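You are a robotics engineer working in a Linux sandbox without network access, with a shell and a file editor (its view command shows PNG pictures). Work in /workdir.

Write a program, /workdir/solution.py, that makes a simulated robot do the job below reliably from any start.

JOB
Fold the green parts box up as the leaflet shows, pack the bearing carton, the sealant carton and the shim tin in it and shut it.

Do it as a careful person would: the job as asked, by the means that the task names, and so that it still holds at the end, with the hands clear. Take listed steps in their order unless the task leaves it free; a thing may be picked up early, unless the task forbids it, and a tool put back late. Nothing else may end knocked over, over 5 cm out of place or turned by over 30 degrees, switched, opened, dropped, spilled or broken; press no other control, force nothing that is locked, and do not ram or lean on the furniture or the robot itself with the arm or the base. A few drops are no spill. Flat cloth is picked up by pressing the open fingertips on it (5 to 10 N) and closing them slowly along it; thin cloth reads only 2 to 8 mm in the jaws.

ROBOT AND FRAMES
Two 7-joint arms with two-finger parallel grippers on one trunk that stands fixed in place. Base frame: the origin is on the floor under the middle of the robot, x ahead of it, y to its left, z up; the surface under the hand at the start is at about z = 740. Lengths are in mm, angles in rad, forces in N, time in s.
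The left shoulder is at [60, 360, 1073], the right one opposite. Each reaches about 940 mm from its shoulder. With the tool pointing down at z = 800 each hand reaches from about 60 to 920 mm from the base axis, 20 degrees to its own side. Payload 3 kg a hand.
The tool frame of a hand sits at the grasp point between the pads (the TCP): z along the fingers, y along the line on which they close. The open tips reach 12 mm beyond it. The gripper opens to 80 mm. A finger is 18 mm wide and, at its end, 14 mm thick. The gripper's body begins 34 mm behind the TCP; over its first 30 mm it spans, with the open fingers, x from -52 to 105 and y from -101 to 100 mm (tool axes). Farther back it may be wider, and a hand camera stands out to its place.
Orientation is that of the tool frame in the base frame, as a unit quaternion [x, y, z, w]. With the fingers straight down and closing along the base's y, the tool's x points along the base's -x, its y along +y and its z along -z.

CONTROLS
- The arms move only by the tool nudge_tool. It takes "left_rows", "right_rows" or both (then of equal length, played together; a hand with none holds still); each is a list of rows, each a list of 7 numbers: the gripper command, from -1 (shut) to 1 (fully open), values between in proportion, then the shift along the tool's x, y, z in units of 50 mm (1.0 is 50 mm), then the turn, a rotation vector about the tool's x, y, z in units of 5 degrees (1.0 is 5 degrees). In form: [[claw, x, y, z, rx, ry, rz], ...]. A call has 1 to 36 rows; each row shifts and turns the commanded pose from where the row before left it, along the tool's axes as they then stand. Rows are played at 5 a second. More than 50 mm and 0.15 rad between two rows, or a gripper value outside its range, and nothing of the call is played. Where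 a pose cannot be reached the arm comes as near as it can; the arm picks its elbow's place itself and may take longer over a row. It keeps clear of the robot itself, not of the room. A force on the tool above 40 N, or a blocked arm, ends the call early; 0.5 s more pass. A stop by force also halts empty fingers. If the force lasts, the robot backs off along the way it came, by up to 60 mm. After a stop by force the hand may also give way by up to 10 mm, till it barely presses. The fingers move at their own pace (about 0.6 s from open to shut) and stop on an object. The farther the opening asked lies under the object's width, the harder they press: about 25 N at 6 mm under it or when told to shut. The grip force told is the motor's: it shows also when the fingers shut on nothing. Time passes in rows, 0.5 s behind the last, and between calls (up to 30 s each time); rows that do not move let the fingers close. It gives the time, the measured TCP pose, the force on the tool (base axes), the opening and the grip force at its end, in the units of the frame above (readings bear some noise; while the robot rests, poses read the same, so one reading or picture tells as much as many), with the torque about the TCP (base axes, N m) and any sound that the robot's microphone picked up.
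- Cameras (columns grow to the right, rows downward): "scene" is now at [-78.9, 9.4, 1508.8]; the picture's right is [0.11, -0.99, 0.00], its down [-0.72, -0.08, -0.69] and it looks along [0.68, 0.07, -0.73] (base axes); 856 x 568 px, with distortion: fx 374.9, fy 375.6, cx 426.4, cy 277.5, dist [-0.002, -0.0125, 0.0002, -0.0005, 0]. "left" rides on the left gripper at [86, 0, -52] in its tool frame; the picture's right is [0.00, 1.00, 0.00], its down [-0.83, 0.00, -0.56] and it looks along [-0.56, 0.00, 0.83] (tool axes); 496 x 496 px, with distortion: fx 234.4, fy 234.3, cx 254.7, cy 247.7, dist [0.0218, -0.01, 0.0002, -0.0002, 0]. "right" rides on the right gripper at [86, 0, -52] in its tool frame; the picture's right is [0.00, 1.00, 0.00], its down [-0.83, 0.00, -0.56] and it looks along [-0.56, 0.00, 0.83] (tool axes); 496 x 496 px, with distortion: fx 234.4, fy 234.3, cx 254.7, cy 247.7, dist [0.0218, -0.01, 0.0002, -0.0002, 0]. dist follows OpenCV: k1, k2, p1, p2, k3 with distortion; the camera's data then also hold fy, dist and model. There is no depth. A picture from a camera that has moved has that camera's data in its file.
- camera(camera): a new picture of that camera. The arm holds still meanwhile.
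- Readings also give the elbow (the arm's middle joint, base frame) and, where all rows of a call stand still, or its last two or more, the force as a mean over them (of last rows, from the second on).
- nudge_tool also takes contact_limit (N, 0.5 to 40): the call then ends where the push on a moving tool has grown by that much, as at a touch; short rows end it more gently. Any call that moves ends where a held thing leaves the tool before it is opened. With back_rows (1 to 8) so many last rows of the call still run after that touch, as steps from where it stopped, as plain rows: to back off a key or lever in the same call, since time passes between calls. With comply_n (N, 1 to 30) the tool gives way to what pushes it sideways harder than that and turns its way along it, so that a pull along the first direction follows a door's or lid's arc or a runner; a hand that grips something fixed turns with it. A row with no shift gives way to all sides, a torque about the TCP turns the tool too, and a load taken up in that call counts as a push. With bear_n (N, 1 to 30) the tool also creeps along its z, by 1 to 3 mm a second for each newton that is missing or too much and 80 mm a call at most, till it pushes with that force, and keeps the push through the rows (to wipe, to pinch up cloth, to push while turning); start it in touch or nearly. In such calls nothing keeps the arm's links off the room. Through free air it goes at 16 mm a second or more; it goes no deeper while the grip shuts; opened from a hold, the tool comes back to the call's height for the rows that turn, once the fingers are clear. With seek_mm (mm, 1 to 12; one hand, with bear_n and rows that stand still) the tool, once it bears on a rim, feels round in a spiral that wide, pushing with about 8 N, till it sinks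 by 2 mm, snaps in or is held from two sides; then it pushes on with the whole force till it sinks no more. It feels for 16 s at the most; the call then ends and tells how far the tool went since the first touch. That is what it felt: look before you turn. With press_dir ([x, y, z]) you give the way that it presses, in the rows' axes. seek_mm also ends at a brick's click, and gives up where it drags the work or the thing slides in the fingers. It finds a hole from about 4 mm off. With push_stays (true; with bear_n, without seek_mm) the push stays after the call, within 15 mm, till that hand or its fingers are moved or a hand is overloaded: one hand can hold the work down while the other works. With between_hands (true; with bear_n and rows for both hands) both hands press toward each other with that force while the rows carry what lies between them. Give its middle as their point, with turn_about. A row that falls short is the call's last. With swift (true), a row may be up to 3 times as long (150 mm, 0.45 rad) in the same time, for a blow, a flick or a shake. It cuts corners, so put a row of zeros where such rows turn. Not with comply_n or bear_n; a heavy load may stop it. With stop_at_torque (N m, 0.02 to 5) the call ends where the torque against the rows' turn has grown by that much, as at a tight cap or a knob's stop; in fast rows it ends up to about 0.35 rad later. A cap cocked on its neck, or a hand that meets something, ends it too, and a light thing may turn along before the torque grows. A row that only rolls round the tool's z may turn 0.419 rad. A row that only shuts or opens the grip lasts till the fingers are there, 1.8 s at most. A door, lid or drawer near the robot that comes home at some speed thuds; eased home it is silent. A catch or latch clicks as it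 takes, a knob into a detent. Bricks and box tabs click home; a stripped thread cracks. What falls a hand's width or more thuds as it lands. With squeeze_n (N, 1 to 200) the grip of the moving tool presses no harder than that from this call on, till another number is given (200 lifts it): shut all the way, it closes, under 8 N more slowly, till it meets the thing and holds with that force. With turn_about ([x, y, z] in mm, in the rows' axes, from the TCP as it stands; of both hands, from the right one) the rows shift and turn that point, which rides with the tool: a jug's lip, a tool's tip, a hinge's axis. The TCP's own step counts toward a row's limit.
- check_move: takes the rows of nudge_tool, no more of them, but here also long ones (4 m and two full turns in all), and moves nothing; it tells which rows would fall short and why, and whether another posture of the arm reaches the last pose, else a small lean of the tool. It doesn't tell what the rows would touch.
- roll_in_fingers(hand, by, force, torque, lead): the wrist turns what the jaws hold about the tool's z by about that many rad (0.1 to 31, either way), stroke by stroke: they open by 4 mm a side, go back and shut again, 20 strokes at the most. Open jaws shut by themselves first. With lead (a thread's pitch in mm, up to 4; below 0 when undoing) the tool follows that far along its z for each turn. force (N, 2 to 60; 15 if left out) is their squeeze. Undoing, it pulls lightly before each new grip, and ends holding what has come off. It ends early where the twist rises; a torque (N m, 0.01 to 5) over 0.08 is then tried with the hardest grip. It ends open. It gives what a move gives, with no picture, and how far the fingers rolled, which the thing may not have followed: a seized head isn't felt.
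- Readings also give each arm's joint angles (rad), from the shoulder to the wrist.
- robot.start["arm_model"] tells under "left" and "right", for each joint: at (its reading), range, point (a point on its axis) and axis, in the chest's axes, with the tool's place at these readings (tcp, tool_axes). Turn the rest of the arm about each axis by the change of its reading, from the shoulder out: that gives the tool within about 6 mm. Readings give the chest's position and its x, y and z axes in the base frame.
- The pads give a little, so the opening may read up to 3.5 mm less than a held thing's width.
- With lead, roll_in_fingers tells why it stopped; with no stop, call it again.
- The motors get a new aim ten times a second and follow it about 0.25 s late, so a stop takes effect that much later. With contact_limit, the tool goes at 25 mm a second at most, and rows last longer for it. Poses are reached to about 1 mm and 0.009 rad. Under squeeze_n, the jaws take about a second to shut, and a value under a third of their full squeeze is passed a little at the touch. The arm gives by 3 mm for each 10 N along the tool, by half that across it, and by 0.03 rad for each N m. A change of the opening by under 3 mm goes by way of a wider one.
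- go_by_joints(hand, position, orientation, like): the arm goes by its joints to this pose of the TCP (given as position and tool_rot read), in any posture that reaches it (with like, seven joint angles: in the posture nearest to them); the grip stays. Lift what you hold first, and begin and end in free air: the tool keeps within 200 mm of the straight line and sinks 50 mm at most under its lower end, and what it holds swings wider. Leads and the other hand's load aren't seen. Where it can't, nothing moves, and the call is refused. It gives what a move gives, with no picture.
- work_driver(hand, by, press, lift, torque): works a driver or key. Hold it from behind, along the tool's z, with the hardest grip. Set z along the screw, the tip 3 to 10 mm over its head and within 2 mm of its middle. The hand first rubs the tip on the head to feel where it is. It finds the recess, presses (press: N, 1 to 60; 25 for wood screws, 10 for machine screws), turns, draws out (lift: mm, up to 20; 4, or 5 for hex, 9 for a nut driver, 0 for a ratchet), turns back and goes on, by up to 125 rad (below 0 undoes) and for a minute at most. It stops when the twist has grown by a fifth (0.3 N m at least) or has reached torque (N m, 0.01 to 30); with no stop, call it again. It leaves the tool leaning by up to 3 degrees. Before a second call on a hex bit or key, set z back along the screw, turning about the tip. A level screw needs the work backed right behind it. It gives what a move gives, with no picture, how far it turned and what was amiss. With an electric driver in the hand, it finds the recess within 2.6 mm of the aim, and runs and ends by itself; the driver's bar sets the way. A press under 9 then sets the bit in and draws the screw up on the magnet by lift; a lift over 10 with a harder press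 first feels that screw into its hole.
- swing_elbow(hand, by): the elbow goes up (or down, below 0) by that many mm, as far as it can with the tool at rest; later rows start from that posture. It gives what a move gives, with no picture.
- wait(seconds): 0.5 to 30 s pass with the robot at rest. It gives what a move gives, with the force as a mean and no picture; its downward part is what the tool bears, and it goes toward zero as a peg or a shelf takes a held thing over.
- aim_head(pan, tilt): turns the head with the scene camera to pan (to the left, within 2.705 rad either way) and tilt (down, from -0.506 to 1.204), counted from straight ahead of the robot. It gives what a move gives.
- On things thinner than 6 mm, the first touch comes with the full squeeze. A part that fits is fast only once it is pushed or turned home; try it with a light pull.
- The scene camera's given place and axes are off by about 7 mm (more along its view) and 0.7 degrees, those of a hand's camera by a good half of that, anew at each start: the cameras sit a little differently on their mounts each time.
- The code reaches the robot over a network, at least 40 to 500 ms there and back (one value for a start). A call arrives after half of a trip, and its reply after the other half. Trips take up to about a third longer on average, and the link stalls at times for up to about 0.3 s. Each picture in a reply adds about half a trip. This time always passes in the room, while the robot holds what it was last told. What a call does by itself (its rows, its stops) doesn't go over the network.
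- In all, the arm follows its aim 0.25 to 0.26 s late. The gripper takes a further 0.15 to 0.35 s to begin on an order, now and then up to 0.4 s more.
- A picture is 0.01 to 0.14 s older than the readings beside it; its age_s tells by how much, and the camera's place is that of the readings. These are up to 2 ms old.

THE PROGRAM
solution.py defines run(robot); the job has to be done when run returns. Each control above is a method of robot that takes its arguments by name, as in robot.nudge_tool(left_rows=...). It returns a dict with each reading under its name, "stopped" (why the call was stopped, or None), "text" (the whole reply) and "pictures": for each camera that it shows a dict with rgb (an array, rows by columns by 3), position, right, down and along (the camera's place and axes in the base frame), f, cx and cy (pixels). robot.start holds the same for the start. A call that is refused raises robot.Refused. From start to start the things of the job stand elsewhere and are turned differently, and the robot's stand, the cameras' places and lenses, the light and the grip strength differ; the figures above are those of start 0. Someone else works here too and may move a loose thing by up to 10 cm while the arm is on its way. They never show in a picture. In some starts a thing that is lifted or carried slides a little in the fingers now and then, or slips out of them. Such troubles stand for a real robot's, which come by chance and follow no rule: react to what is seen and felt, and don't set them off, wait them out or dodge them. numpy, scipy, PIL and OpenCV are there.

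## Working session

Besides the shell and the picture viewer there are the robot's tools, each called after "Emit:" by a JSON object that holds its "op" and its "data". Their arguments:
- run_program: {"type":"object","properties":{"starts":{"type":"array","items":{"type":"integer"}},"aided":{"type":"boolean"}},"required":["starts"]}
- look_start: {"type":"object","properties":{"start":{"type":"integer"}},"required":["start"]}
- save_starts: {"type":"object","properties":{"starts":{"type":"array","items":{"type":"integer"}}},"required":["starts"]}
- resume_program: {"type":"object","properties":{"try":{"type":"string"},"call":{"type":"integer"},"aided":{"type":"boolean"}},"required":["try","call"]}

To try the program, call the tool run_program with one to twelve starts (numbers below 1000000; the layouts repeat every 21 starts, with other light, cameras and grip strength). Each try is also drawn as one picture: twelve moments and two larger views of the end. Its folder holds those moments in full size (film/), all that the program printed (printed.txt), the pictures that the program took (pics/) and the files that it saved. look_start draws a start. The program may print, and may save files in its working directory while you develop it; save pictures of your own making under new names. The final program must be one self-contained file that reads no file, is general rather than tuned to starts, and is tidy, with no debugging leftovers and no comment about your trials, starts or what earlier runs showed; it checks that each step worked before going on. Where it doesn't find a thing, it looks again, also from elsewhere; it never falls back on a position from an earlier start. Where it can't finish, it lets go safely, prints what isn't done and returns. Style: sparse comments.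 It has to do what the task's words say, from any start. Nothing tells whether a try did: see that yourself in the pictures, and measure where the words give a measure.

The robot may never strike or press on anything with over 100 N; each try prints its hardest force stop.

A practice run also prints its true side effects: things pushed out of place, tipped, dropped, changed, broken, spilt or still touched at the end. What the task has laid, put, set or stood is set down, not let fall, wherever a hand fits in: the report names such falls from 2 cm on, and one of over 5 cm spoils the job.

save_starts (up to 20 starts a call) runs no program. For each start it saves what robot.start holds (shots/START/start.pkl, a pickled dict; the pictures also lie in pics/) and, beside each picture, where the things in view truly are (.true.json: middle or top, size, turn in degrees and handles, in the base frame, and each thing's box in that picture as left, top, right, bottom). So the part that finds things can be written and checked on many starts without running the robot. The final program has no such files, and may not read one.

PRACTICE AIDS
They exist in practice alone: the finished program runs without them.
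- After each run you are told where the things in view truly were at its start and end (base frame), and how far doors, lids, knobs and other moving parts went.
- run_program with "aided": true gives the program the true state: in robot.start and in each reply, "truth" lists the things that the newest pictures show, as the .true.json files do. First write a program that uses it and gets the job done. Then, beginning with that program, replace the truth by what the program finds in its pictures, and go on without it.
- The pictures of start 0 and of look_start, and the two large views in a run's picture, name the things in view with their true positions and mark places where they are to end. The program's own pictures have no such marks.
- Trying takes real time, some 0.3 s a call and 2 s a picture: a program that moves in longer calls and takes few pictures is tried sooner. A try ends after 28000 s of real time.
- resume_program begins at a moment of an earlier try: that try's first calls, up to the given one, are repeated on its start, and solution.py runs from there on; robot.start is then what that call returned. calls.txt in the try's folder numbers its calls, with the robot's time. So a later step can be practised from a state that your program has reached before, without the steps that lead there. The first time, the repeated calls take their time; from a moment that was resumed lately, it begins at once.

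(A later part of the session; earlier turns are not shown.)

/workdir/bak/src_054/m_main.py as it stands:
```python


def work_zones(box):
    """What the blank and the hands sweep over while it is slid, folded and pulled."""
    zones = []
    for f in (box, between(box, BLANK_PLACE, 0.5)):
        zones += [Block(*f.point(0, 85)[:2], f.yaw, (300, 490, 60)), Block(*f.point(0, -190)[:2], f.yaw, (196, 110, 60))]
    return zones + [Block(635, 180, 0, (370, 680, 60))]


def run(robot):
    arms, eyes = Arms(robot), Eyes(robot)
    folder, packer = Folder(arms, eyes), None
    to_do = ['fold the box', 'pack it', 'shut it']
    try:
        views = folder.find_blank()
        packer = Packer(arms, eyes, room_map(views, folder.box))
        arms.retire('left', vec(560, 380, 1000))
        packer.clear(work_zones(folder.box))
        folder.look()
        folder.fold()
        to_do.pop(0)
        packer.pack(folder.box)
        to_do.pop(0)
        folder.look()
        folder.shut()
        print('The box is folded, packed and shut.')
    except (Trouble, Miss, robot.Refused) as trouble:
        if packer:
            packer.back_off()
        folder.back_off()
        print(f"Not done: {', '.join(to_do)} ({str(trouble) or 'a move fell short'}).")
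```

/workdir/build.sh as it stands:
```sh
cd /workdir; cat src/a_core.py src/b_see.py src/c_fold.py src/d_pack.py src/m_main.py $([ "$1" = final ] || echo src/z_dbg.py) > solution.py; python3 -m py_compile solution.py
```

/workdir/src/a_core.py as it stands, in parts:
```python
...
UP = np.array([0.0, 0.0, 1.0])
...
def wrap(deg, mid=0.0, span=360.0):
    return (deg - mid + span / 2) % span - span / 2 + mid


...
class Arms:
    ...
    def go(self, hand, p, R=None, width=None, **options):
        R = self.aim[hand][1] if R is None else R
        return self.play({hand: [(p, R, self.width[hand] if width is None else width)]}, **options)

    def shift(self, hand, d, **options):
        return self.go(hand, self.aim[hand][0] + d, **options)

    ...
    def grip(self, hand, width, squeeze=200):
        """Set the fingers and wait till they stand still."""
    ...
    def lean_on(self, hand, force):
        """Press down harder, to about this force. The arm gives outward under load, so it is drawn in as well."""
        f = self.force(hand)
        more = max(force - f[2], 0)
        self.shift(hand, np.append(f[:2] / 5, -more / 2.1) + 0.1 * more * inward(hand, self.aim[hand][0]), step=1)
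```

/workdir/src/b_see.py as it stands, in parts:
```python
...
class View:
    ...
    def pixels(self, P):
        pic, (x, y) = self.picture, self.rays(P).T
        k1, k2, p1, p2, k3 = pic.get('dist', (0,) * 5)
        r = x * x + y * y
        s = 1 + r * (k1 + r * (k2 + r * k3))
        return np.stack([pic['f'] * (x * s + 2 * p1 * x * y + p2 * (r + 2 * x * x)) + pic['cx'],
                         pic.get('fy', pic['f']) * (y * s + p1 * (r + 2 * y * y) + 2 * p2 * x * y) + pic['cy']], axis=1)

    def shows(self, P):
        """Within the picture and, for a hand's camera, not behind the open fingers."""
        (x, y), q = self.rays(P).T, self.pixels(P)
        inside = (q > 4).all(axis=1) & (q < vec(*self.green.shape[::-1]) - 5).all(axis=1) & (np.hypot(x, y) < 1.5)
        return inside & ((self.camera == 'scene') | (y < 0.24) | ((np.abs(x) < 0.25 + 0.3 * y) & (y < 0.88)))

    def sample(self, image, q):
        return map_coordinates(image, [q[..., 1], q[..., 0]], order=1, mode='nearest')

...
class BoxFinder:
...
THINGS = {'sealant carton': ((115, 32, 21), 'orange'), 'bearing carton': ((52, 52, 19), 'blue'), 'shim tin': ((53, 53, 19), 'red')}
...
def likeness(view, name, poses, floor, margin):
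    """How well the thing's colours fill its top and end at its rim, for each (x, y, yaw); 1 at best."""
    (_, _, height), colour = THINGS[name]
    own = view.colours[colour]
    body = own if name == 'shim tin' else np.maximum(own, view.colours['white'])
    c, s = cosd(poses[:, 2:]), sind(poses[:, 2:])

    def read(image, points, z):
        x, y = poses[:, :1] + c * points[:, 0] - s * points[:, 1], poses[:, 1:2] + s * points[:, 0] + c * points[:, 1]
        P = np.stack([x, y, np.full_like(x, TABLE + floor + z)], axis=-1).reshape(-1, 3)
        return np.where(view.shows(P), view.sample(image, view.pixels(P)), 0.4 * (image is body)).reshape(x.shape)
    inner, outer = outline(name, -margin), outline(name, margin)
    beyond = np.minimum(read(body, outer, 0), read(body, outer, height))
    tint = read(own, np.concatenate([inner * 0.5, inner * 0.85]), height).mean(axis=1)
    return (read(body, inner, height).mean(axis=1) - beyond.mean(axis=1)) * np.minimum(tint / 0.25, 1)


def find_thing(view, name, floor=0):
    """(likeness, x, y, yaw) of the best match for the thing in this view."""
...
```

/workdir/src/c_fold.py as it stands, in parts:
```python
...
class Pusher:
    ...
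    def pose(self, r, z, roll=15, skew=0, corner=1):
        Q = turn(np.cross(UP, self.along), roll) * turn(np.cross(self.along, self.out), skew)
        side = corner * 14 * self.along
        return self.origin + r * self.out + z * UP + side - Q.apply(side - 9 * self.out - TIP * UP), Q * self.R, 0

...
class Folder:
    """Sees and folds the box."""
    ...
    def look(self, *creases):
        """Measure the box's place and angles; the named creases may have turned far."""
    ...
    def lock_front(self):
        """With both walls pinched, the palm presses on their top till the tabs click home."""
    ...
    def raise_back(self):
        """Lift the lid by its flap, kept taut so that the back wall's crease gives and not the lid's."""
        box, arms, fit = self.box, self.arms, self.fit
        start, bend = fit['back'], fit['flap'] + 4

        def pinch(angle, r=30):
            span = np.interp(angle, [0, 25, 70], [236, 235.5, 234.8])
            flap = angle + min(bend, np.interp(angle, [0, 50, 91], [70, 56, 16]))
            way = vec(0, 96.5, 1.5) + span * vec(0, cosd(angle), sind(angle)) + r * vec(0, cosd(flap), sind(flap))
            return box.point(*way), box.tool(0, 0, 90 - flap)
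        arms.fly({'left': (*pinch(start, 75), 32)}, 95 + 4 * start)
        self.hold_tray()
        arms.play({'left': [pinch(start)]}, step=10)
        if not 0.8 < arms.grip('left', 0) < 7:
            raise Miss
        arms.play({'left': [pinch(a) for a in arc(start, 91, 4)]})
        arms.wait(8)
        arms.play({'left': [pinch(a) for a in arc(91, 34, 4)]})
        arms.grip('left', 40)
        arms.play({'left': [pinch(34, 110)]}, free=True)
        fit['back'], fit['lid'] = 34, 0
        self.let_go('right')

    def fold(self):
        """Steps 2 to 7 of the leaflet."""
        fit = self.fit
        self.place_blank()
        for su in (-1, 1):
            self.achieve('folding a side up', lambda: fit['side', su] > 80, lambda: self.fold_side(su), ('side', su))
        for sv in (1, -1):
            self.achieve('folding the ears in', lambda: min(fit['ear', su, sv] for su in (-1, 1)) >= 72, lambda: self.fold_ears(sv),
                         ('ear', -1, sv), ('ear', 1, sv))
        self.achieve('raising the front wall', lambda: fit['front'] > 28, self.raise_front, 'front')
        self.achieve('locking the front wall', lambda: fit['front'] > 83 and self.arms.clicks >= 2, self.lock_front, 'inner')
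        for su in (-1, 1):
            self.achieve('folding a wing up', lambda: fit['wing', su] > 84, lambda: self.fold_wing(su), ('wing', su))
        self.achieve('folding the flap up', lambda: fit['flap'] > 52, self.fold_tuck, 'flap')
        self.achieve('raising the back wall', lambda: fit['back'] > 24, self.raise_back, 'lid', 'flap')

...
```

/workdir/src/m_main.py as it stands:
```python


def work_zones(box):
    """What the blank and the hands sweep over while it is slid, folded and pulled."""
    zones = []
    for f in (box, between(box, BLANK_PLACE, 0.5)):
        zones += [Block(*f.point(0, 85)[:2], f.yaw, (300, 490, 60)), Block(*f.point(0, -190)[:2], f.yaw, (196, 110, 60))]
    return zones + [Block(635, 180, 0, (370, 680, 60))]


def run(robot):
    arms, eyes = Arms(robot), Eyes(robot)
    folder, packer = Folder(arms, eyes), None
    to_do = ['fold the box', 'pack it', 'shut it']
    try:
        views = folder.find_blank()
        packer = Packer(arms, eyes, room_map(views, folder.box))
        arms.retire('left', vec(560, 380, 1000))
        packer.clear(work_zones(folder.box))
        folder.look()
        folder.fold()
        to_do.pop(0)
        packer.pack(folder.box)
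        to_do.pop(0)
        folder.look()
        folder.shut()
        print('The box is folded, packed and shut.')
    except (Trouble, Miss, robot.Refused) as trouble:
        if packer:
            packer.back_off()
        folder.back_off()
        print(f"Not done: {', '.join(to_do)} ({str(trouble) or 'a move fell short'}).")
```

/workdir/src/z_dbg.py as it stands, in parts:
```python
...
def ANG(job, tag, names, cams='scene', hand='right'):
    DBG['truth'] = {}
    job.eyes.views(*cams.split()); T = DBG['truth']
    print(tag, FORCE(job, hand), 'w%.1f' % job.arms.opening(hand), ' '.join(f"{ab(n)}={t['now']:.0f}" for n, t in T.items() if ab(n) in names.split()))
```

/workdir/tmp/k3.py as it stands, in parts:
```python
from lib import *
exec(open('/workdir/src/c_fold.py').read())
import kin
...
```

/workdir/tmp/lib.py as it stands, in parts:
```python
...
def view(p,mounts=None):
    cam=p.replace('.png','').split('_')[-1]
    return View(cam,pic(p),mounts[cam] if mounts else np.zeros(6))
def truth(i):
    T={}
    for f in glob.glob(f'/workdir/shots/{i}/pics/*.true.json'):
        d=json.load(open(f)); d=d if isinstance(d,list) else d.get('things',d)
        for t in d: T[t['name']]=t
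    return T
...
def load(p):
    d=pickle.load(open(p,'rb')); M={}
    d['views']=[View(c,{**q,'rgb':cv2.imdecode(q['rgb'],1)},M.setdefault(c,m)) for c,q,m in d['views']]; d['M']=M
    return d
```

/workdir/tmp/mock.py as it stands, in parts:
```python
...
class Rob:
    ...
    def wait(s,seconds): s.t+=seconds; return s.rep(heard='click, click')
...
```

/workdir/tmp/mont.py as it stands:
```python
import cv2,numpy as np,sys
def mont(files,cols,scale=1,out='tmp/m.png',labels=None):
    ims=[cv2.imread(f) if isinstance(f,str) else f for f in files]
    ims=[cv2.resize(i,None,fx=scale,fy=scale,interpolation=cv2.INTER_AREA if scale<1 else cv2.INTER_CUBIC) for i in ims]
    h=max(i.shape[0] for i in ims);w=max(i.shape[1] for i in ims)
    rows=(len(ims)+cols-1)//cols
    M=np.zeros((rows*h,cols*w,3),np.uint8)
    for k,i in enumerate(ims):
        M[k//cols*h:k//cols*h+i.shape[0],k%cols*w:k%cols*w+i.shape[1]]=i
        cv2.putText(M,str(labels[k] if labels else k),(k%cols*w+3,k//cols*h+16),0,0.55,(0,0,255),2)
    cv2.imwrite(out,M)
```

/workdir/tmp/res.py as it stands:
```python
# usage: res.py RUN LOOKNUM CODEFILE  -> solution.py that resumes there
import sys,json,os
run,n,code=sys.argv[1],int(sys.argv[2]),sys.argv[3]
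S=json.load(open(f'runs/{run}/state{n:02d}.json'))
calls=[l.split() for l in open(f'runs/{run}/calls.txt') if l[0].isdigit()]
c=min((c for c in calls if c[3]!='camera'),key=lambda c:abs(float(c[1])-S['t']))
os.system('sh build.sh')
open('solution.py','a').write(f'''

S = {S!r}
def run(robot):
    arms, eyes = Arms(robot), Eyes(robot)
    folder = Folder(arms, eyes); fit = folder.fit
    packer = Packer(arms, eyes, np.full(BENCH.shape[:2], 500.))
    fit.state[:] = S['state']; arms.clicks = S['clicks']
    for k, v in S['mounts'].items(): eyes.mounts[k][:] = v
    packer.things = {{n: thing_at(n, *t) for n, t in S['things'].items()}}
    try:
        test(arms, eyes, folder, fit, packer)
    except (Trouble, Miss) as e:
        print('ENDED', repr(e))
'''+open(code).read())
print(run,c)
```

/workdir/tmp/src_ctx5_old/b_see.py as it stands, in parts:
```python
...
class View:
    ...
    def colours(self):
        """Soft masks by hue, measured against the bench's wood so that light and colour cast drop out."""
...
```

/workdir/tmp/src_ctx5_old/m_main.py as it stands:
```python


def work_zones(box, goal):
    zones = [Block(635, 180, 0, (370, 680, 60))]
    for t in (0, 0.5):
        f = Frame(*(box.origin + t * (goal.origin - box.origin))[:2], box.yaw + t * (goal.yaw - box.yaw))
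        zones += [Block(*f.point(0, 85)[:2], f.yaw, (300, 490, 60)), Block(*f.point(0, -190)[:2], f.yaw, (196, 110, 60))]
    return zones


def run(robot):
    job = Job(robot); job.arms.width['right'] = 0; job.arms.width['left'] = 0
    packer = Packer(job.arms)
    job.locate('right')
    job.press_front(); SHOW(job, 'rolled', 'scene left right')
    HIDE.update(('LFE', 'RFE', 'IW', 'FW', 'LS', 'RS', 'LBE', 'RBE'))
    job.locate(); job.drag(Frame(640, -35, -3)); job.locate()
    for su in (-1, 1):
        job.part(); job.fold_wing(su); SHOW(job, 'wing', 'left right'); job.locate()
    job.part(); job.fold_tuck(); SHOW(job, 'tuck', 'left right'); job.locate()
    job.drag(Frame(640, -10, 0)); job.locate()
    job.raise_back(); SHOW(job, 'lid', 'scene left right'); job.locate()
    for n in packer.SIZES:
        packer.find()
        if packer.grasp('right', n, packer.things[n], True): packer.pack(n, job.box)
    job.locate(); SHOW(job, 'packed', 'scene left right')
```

```bash
cd /workdir && for s in 1 8 0 6; do echo == $s; python3 - <<E
import json,numpy as np
np.set_printoptions(precision=1,suppress=True)
S=[json.load(open(f'/workdir/runs/054_start$s/state{n:02d}.json')) for n in range(7,11)]
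t0=[s['t'] for s in S if 20<s['state'][3]<60][0]
out=[]
for l in open('/workdir/runs/054_start$s/log.txt'):
    r=json.loads(l)
    if t0+12<r['t']<t0+56: out.append('%.0f y%.0f z%.0f w%.1f F%s'%(r['t']-t0,r['right_position'][1],r['right_position'][2]-740,r['right_grip_width'],np.round(r['right_force'][1:]).astype(int).tolist()))
print(' | '.join(out))
E
done
```

```text
== 1
13 y-105 z113 w56.1 F[0, 0] | 15 y-105 z113 w56.1 F[0, 0] | 23 y44 z67 w55.7 F[-3, 7] | 25 y30 z50 w57.4 F[10, 2] | 26 y29 z50 w56.5 F[4, 6] | 28 y31 z49 w45.3 F[8, 3] | 29 y33 z46 w44.9 F[2, 4] | 30 y35 z45 w33.5 F[7, 2] | 31 y37 z42 w33.0 F[2, 3] | 33 y39 z40 w23.4 F[4, 2] | 34 y38 z39 w23.3 F[4, 5] | 35 y37 z36 w14.1 F[3, 1] | 36 y36 z36 w14.1 F[1, 0] | 38 y36 z36 w14.1 F[0, 0] | 39 y37 z33 w14.5 F[-3, 9] | 40 y37 z32 w12.9 F[-2, 6] | 42 y37 z32 w12.7 F[-2, 6] | 43 y36 z32 w11.2 F[0, 2] | 44 y36 z31 w8.6 F[0, 3] | 46 y36 z31 w8.6 F[-1, 3] | 47 y36 z31 w8.6 F[-1, 3] | 48 y36 z31 w8.7 F[-7, 20] | 50 y36 z31 w8.6 F[-3, 19] | 51 y37 z31 w8.7 F[-4, 19] | 52 y36 z31 w8.7 F[0, 25] | 53 y36 z31 w8.7 F[0, 26] | 55 y37 z26 w8.7 F[0, 2]
== 8
14 y-104 z114 w55.8 F[0, 0] | 22 y46 z69 w55.6 F[-2, 9] | 24 y33 z49 w57.2 F[10, 3] | 25 y33 z48 w56.5 F[3, 5] | 26 y34 z47 w45.2 F[7, 4] | 27 y36 z44 w44.6 F[2, 3] | 29 y38 z44 w33.5 F[5, 1] | 30 y40 z42 w32.9 F[2, 3] | 32 y41 z41 w23.6 F[5, 0] | 33 y41 z40 w23.5 F[4, 4] | 34 y39 z39 w13.2 F[2, -1] | 36 y40 z38 w14.8 F[2, 2] | 37 y38 z37 w14.4 F[0, 1] | 38 y38 z32 w15.4 F[-2, 6] | 40 y37 z31 w12.7 F[-1, 4] | 42 y37 z30 w11.3 F[0, 3] | 43 y37 z30 w10.9 F[-1, 4] | 45 y37 z30 w11.0 F[-1, 3] | 46 y38 z25 w10.4 F[-3, 9] | 48 y38 z25 w10.3 F[-2, 16] | 49 y37 z25 w10.3 F[-1, 15] | 51 y38 z24 w10.6 F[-3, 27] | 52 y37 z24 w10.7 F[-3, 26] | 54 y38 z24 w10.6 F[-6, 34]
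== 0
19 y45 z69 w55.3 F[-3, 10] | 21 y29 z49 w57.5 F[7, 4] | 22 y31 z48 w56.3 F[4, 3] | 24 y32 z47 w44.9 F[6, 2] | 25 y36 z45 w44.0 F[2, 2] | 26 y37 z45 w33.8 F[6, 2] | 27 y40 z42 w33.2 F[1, 4] | 29 y41 z41 w24.2 F[4, 1] | 30 y39 z39 w23.8 F[4, 4] | 32 y38 z37 w14.6 F[3, -1] | 34 y37 z36 w14.9 F[-1, 2] | 34 y36 z29 w14.9 F[-1, 3] | 36 y36 z28 w10.4 F[0, 0] | 38 y36 z28 w9.9 F[0, 0] | 39 y36 z28 w9.2 F[-1, 0] | 40 y36 z28 w8.9 F[0, 0] | 42 y36 z28 w8.9 F[0, 0] | 43 y36 z28 w9.0 F[-4, 14] | 44 y36 z28 w9.0 F[-2, 19] | 46 y36 z28 w9.0 F[-2, 18] | 47 y36 z25 w9.0 F[0, 22] | 48 y36 z25 w9.0 F[0, 21] | 50 y36 z25 w9.0 F[0, 29] | 54 y36 z24 w9.2 F[0, 31] | 55 y36 z24 w9.2 F[-2, 35]
== 6
12 y-107 z113 w56.0 F[0, 0] | 15 y-107 z113 w56.0 F[1, 0] | 22 y44 z68 w55.7 F[-1, 8] | 24 y29 z51 w57.6 F[12, 4] | 25 y29 z50 w56.3 F[4, 8] | 27 y30 z49 w45.4 F[7, 4] | 28 y33 z47 w44.5 F[1, 3] | 30 y35 z46 w33.6 F[6, 2] | 31 y37 z44 w33.0 F[2, 5] | 32 y39 z43 w23.7 F[6, 2] | 33 y38 z41 w23.4 F[3, 5] | 35 y37 z39 w14.5 F[3, 3] | 36 y36 z38 w14.0 F[0, 2] | 38 y33 z29 w15.2 F[0, 0] | 39 y34 z29 w15.1 F[0, 1] | 41 y34 z29 w12.4 F[-1, 0] | 42 y34 z30 w9.0 F[0, -1] | 43 y34 z30 w8.9 F[0, 0] | 45 y34 z30 w9.1 F[0, 0] | 46 y34 z25 w9.1 F[-1, 9] | 48 y34 z25 w9.1 F[-3, 16] | 49 y34 z25 w9.1 F[-2, 16] | 51 y34 z25 w9.1 F[1, 24] | 52 y34 z24 w9.3 F[1, 26] | 54 y34 z24 w9.5 F[0, 31]
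```

```bash
cd /workdir && ls runs/054_start6/pics | grep png | head -32 | tr '\n' ' '; cat > tmp/t14.py <<'E'
from lib import *
run=sys.argv[1]; name=sys.argv[2]
M={k:np.array(v) for k,v in json.load(open(f'/workdir/runs/{run}/state02.json'))['mounts'].items()}
ims=[];labs=[]
for p in sorted(glob.glob(f'/workdir/runs/{run}/pics/*right.png')):
    v=view(p,M); r=find_thing(v,name)
    if 0.3<r[0]<float(sys.argv[3]):
        print(p[-14:],np.array(r)*[100,1,1,1],v.position)
        q=v.pixels(np.array([[r[1],r[2],761]]))[0].astype(int); x0,y0=np.clip(q-75,0,496-150)
        own=v.colours[THINGS[name][1]]
        m=np.uint8(255*np.stack([v.colours['white'],v.colours['white'],np.maximum(own,v.colours['white'])],-1))
        ims+=[np.vstack([v.picture['rgb'][y0:y0+150,x0:x0+150,::-1],m[y0:y0+150,x0:x0+150]])]; labs.append(p[-13:-10])
mont(ims[:8],8,1.15,'/workdir/tmp/m.png',labs)
E
cd tmp; python3 t14.py 054_start6 'sealant carton' 0.78
```

```text
000_left.png 000_right.png 000_scene.png 001_scene.png 002_left.png 003_right.png 006_left.png 007_right.png 009_left.png 010_right.png 013_left.png 014_right.png 019_right.png 022_right.png 025_right.png 028_right.png 047_right.png 049_right.png 052_right.png 055_right.png 074_right.png 076_right.png 079_right.png 081_right.png 084_right.png 102_right.png 104_right.png 108_left.png 109_right.png 120_left.png 121_right.png 146_left.png /000_right.png [ 58.5 835.6  63.7 166.6] [ 524.8 -150.2 1067.8]
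/003_right.png [ 58.  840.6  71.9 167.8] [ 524.8 -150.2 1067.8]
/010_right.png [ 76.  837.9  74.4 171.5] [646.4  -4.6 952. ]
/019_right.png [ 65.7 836.8  63.8 165.9] [ 554.1 -139.1 1053.7]
/022_right.png [  44.4  669.6 -413.7  145.8] [ 413.  -126.7 1048.2]
/028_right.png [ 42.  812.  101.   46.4] [623.3 -21.3 878.3]
/047_right.png [ 65.  836.3  63.4 165.2] [ 551.6 -142.  1051.1]
/049_right.png [  50.7  612.3 -421.    90.2] [ 411.9 -127.7 1052.9]
/074_right.png [  70.8  775.2 -218.7   85.9] [ 556.6 -140.3 1052.1]
/076_right.png [  63.1  755.9 -219.9   88. ] [ 418.6 -133.5 1052.1]
/079_right.png [  65.3  777.9 -217.    86.7] [ 661.6 -140.9 1053.9]
/102_right.png [  68.8  765.2 -219.6   87.6] [ 551.4 -138.3 1052.3]
/104_right.png [  72.1  774.5 -219.7   89.3] [ 410.8 -129.  1053.4]
/285_right.png [  71.4  776.7 -235.4   90.5] [ 631.1 -231.4 1013.4]
/334_right.png [  70.9  776.3 -235.5   89.3] [ 658.8 -234.7 1010.8]
/345_right.png [  73.2  774.8 -235.5   89.8] [ 628.7 -231.1 1011.4]
/370_right.png [  72.3  775.9 -235.6   90.2] [ 632.9 -230.5 1011.1]
/389_right.png [  73.4  764.4 -235.    88.3] [ 411.7 -131.  1080.4]
/392_right.png [  73.7  769.1 -219.5   84.2] [ 554.3 -138.2 1052.8]
/432_right.png [ 46.5 680.7 -29.9  88.2] [ 697.4 -331.7  877.6]
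```

View /workdir/tmp/m.png

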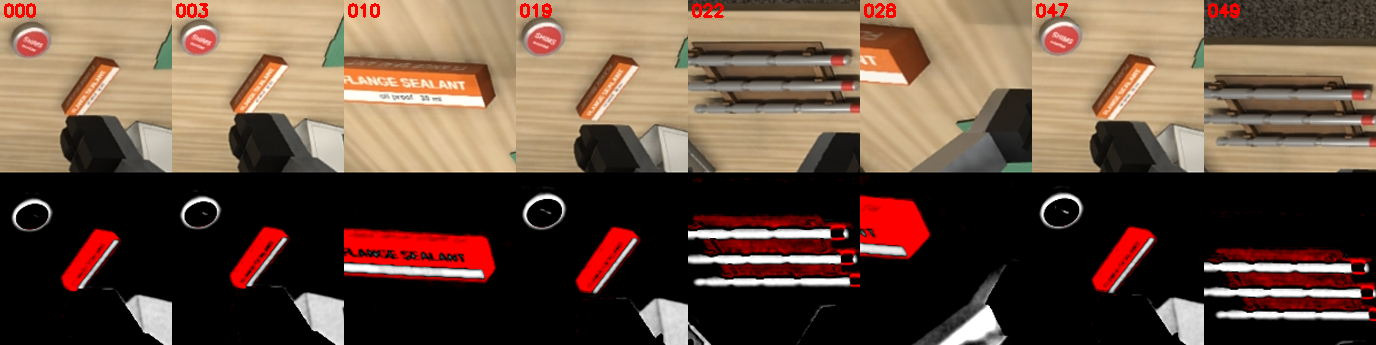

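```bash
cd /workdir/tmp && head -30 t13.py; cat > t15.py <<'E'
from lib import *
ims=[]
for p in ('/workdir/runs/054_start6/pics/019_right.png','/workdir/runs/054_start5/pics/'+sorted(x for x in __import__('os').listdir('/workdir/runs/054_start5/pics') if x.endswith('left.png'))[-1]):
    v=view(p); im=v.picture['rgb'][...,::-1].copy(); c=v.picture
    for t in np.arange(-1,1.01,0.2):
        for s in np.arange(0,1.01,0.2):
            cv2.circle(im,(int(c['cx']+t*c['f']),int(c['cy']+s*c['f'])),2,(0,0,255),-1)
    ims.append(im)
mont(ims,2,1,'/workdir/tmp/m.png')
E
python3 t15.py
```

```text
from lib import *
import re
for run in sorted(glob.glob('runs/03[68]_start*')):
    st=int(run.split('start')[1]); T=truth(st%21); d=load(run+'/look01.pkl'); M={**d['M'],'scene':np.zeros(6)}
    fs=[p for p in sorted(glob.glob(run+'/pics/*.png'))][12:]
    n0=int(os.path.basename(fs[0])[:3]) if (os:=__import__('os')) else 0
    for p in fs:
        if int(os.path.basename(p)[:3])>n0+10: break
        v=view(p,M); out=[]
        for n in THINGS:
            r=find_thing(v,n); span={'s':180,'b':90}[n[0]]
            e=np.array(r[1:])-[*T[n]['centre'][:2],T[n]['yaw']]; e[2]=wrap(e[2],0,span)*(n!='shim tin')
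            out.append('%.2f(%4.0f %4.0f %3.0f)'%(r[0],*e) if r[0] else '-'*19)
        print(p[5:].ljust(34),*out)
```

View /workdir/tmp/m.png

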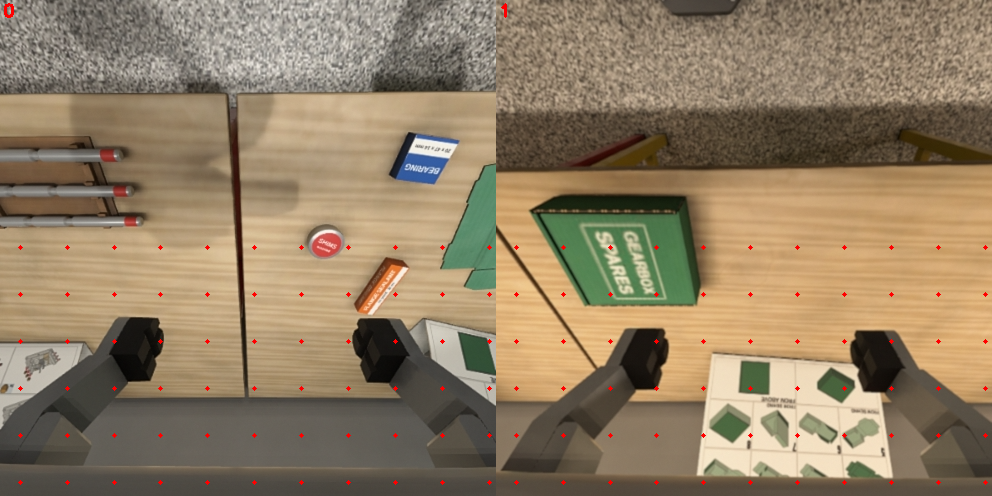

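```bash
cd /workdir && cat > tmp/t16.py <<'E'
from lib import *
import os,re
from multiprocessing import Pool
def job(a):
    p,M,T=a; v=view(p,M); out=[]
    for n in THINGS:
        r=find_thing(v,n); span={'s':180,'b':90}[n[0]]
        e=np.array(r[1:])-[*T[n]['centre'][:2],T[n]['yaw']]; e[2]=wrap(e[2],0,span)*(n!='shim tin')
        out.append((p,n,r[0],*e))
    return out
J=[]
for run in sorted(glob.glob('/workdir/runs/054_start*')+glob.glob('/workdir/runs/039_start*')+glob.glob('/workdir/runs/05[5-9]_start*')):
    st=int(run.split('start')[1])%21
    if st==20 or not os.path.exists(run+'/look01.pkl'): continue
    T=truth(st); d=load(run+'/look01.pkl'); M={**d['M'],'scene':np.zeros(6)}
    for p in sorted(glob.glob(run+'/pics/*.png')):
        k=int(os.path.basename(p)[:3])
        if k<=23 and k not in(1,2,3) and 'left' not in p: J.append((p,M,T))
R=sum(Pool(2).map(job,J),[])
for n in THINGS:
    for cam in ('right','scene'):
        A=np.array([r[2:] for r in R if r[1]==n and cam in r[0]]); ok=A[:,0]>(0.72 if cam=='right' else 0.5); d=np.hypot(A[:,1],A[:,2])
        print(n,cam,len(A),'accepted',ok.sum(),'err p50 p90 max',np.percentile(d[ok],[50,90,100]) if ok.any() else '','n>8:',(d[ok]>8).sum(),'false max %.2f'%A[d>25,0].max(initial=0),'rejected true',((~ok)&(d<25)).sum())
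print([(r[0][18:],r[1][:4],round(float(r[2]),2),int(np.hypot(r[3],r[4]))) for r in R if r[2]>0.72 and np.hypot(r[3],r[4])>8 and 'right' in r[0]])
E
cd tmp; time python3 t16.py; cd ..; python3 - <<'E'
s=open('src/b_see.py').read()
s=s.replace("return inside & ((self.camera == 'scene') | (y < 0.24) | ((np.abs(x) < 0.25 + 0.3 * y) & (y < 0.88)))",
"return inside & ((self.camera == 'scene') | (y < np.interp(np.abs(x), [0.33, 0.34, 0.68, 1.1], [0.88, 0.26, 0.26, 0.6])))")
s=s.replace("return np.where(view.shows(P), view.sample(image, view.pixels(P)), 0.4 * (image is body)).reshape(x.shape)","return np.ma.array(view.sample(image, view.pixels(P)), mask=~view.shows(P)).reshape(x.shape)")
s=s.replace("return (read(body, inner, height).mean(axis=1) - beyond.mean(axis=1)) * np.minimum(tint / 0.25, 1)",
"shown = np.minimum(beyond.count(axis=1) / (0.8 * len(outer)), 1)\n    return ((read(body, inner, height).mean(axis=1) - beyond.mean(axis=1)) * np.minimum(tint / 0.25, 1) * shown).filled(0)")
open('src/b_see.py','w').write(s)
E
cd tmp; time python3 t16.py
```

```text
sealant carton right 78 accepted 39 err p50 p90 max [ 2.   3.2 12.1] n>8: 1 false max 0.46 rejected true 10
sealant carton scene 13 accepted 13 err p50 p90 max [ 15.4  27.  352.3] n>8: 12 false max 0.85 rejected true 0
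bearing carton right 78 accepted 62 err p50 p90 max [ 1.9  4.1 51. ] n>8: 2 false max 0.93 rejected true 4
bearing carton scene 13 accepted 13 err p50 p90 max [11.3 20.5 21.6] n>8: 9 false max 0.00 rejected true 0
shim tin right 78 accepted 52 err p50 p90 max [1.6 2.4 4.1] n>8: 0 false max 0.00 rejected true 4
shim tin scene 13 accepted 12 err p50 p90 max [12.  19.5 19.7] n>8: 9 false max 0.00 rejected true 1
[('start5/pics/022_right.png', 'bear', 0.93, 50), ('start6/pics/010_right.png', 'seal', 0.76, 12), ('start8/pics/022_right.png', 'bear', 0.75, 10)]
sealant carton right 78 accepted 43 err p50 p90 max [ 2.1  5.9 11.1] n>8: 2 false max 0.70 rejected true 9
sealant carton scene 13 accepted 13 err p50 p90 max [ 15.4  27.  352.3] n>8: 12 false max 0.85 rejected true 0
bearing carton right 78 accepted 62 err p50 p90 max [ 1.9  3.8 51.3] n>8: 3 false max 0.98 rejected true 4
bearing carton scene 13 accepted 13 err p50 p90 max [11.3 20.5 21.6] n>8: 9 false max 0.00 rejected true 0
shim tin right 78 accepted 52 err p50 p90 max [1.7 2.4 4.1] n>8: 0 false max 0.00 rejected true 4
shim tin scene 13 accepted 12 err p50 p90 max [12.  19.5 19.7] n>8: 9 false max 0.00 rejected true 1
[('start1/pics/022_right.png', 'bear', 0.88, 14), ('start5/pics/022_right.png', 'bear', 0.98, 51), ('start6/pics/010_right.png', 'seal', 0.82, 11), ('start6/pics/019_right.png', 'seal', 0.79, 9), ('start8/pics/022_right.png', 'bear', 0.84, 8)]
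real	2m4.875s
user	3m48.005s
sys	0m1.477s

real	2m20.691s
user	4m17.353s
sys	0m1.278s
```

```bash
cd /workdir && cp bak/src_054/b_see.py src/b_see.py && python3 - <<'E'
s=open('src/b_see.py').read()
s=s.replace("return inside & ((self.camera == 'scene') | (y < 0.24) | ((np.abs(x) < 0.25 + 0.3 * y) & (y < 0.88)))",
"return inside & ((self.camera == 'scene') | (y < np.interp(np.abs(x), [0.32, 0.34, 0.68, 1.1], [0.88, 0.26, 0.26, 0.6])))")
open('src/b_see.py','w').write(s)
s=open('src/c_fold.py').read()
s=s.replace("start, bend = fit['back'], fit['flap'] + 4","start, bend = fit['back'] + fit['lid'], fit['flap'] + 4").replace("lambda: fit['back'] > 24,","lambda: fit['back'] + fit['lid'] > 26,")
open('src/c_fold.py','w').write(s)
E
cat > tmp/e6.py <<'E'
def test(arms, eyes, folder, fit, packer):
    N = 'WT IW FW'
    def rel(self, width):
        at = self.astride
        ANG(folder, 'after', N, 'scene left right')
        arms.grip('right', 16)
        ANG(folder, 'open', N, 'scene left right')
        arms.go('right', at(3.5, 9, 0)[0], step=3)
        for f in (25, 33, 36, 37.5, 37.5, 37.5):
            arms.lean_on('right', f); arms.wait(0.5 if f < 35 else 4)
            if f > 35: ANG(folder, ' z%.1f' % arms.pose('right')[0][2], N, 'scene left right')
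        arms.wait(15); ANG(folder, ' z%.1f' % arms.pose('right')[0][2], N, 'scene left right')
        arms.go('right', at(3.5, 14, 0)[0], step=4)
        arms.grip('right', 60); arms.shift('right', 90 * UP, free=True)
    Folder.release_front = rel
    folder.lock_front()
    folder.look('inner')
    ANG(folder, 'end', N, 'scene left right')
E
python3 tmp/res.py 041_start18 3 tmp/e6.py; ls runs/041_start18 | tr '\n' ' '
```

```text
041_start18 ['209', '575.6', 's', 'nudge_tool']
calls.txt film film.png log.txt look01.pkl look02.pkl look03.pkl pics printed.txt solution.py state01.json state02.json state03.json 
```

```bash
cd /workdir && wc -l src/*.py && cat build.sh && cat tmp/e6.py
```

```text
  231 src/a_core.py
  288 src/b_see.py
  478 src/c_fold.py
  299 src/d_pack.py
   32 src/m_main.py
  144 src/z_dbg.py
 1472 total
cd /workdir; cat src/a_core.py src/b_see.py src/c_fold.py src/d_pack.py src/m_main.py $([ "$1" = final ] || echo src/z_dbg.py) > solution.py; python3 -m py_compile solution.py
def test(arms, eyes, folder, fit, packer):
    N = 'WT IW FW'
    def rel(self, width):
        at = self.astride
        ANG(folder, 'after', N, 'scene left right')
        arms.grip('right', 16)
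        ANG(folder, 'open', N, 'scene left right')
        arms.go('right', at(3.5, 9, 0)[0], step=3)
        for f in (25, 33, 36, 37.5, 37.5, 37.5):
            arms.lean_on('right', f); arms.wait(0.5 if f < 35 else 4)
            if f > 35: ANG(folder, ' z%.1f' % arms.pose('right')[0][2], N, 'scene left right')
        arms.wait(15); ANG(folder, ' z%.1f' % arms.pose('right')[0][2], N, 'scene left right')
        arms.go('right', at(3.5, 14, 0)[0], step=4)
        arms.grip('right', 60); arms.shift('right', 90 * UP, free=True)
    Folder.release_front = rel
    folder.lock_front()
    folder.look('inner')
    ANG(folder, 'end', N, 'scene left right')
```

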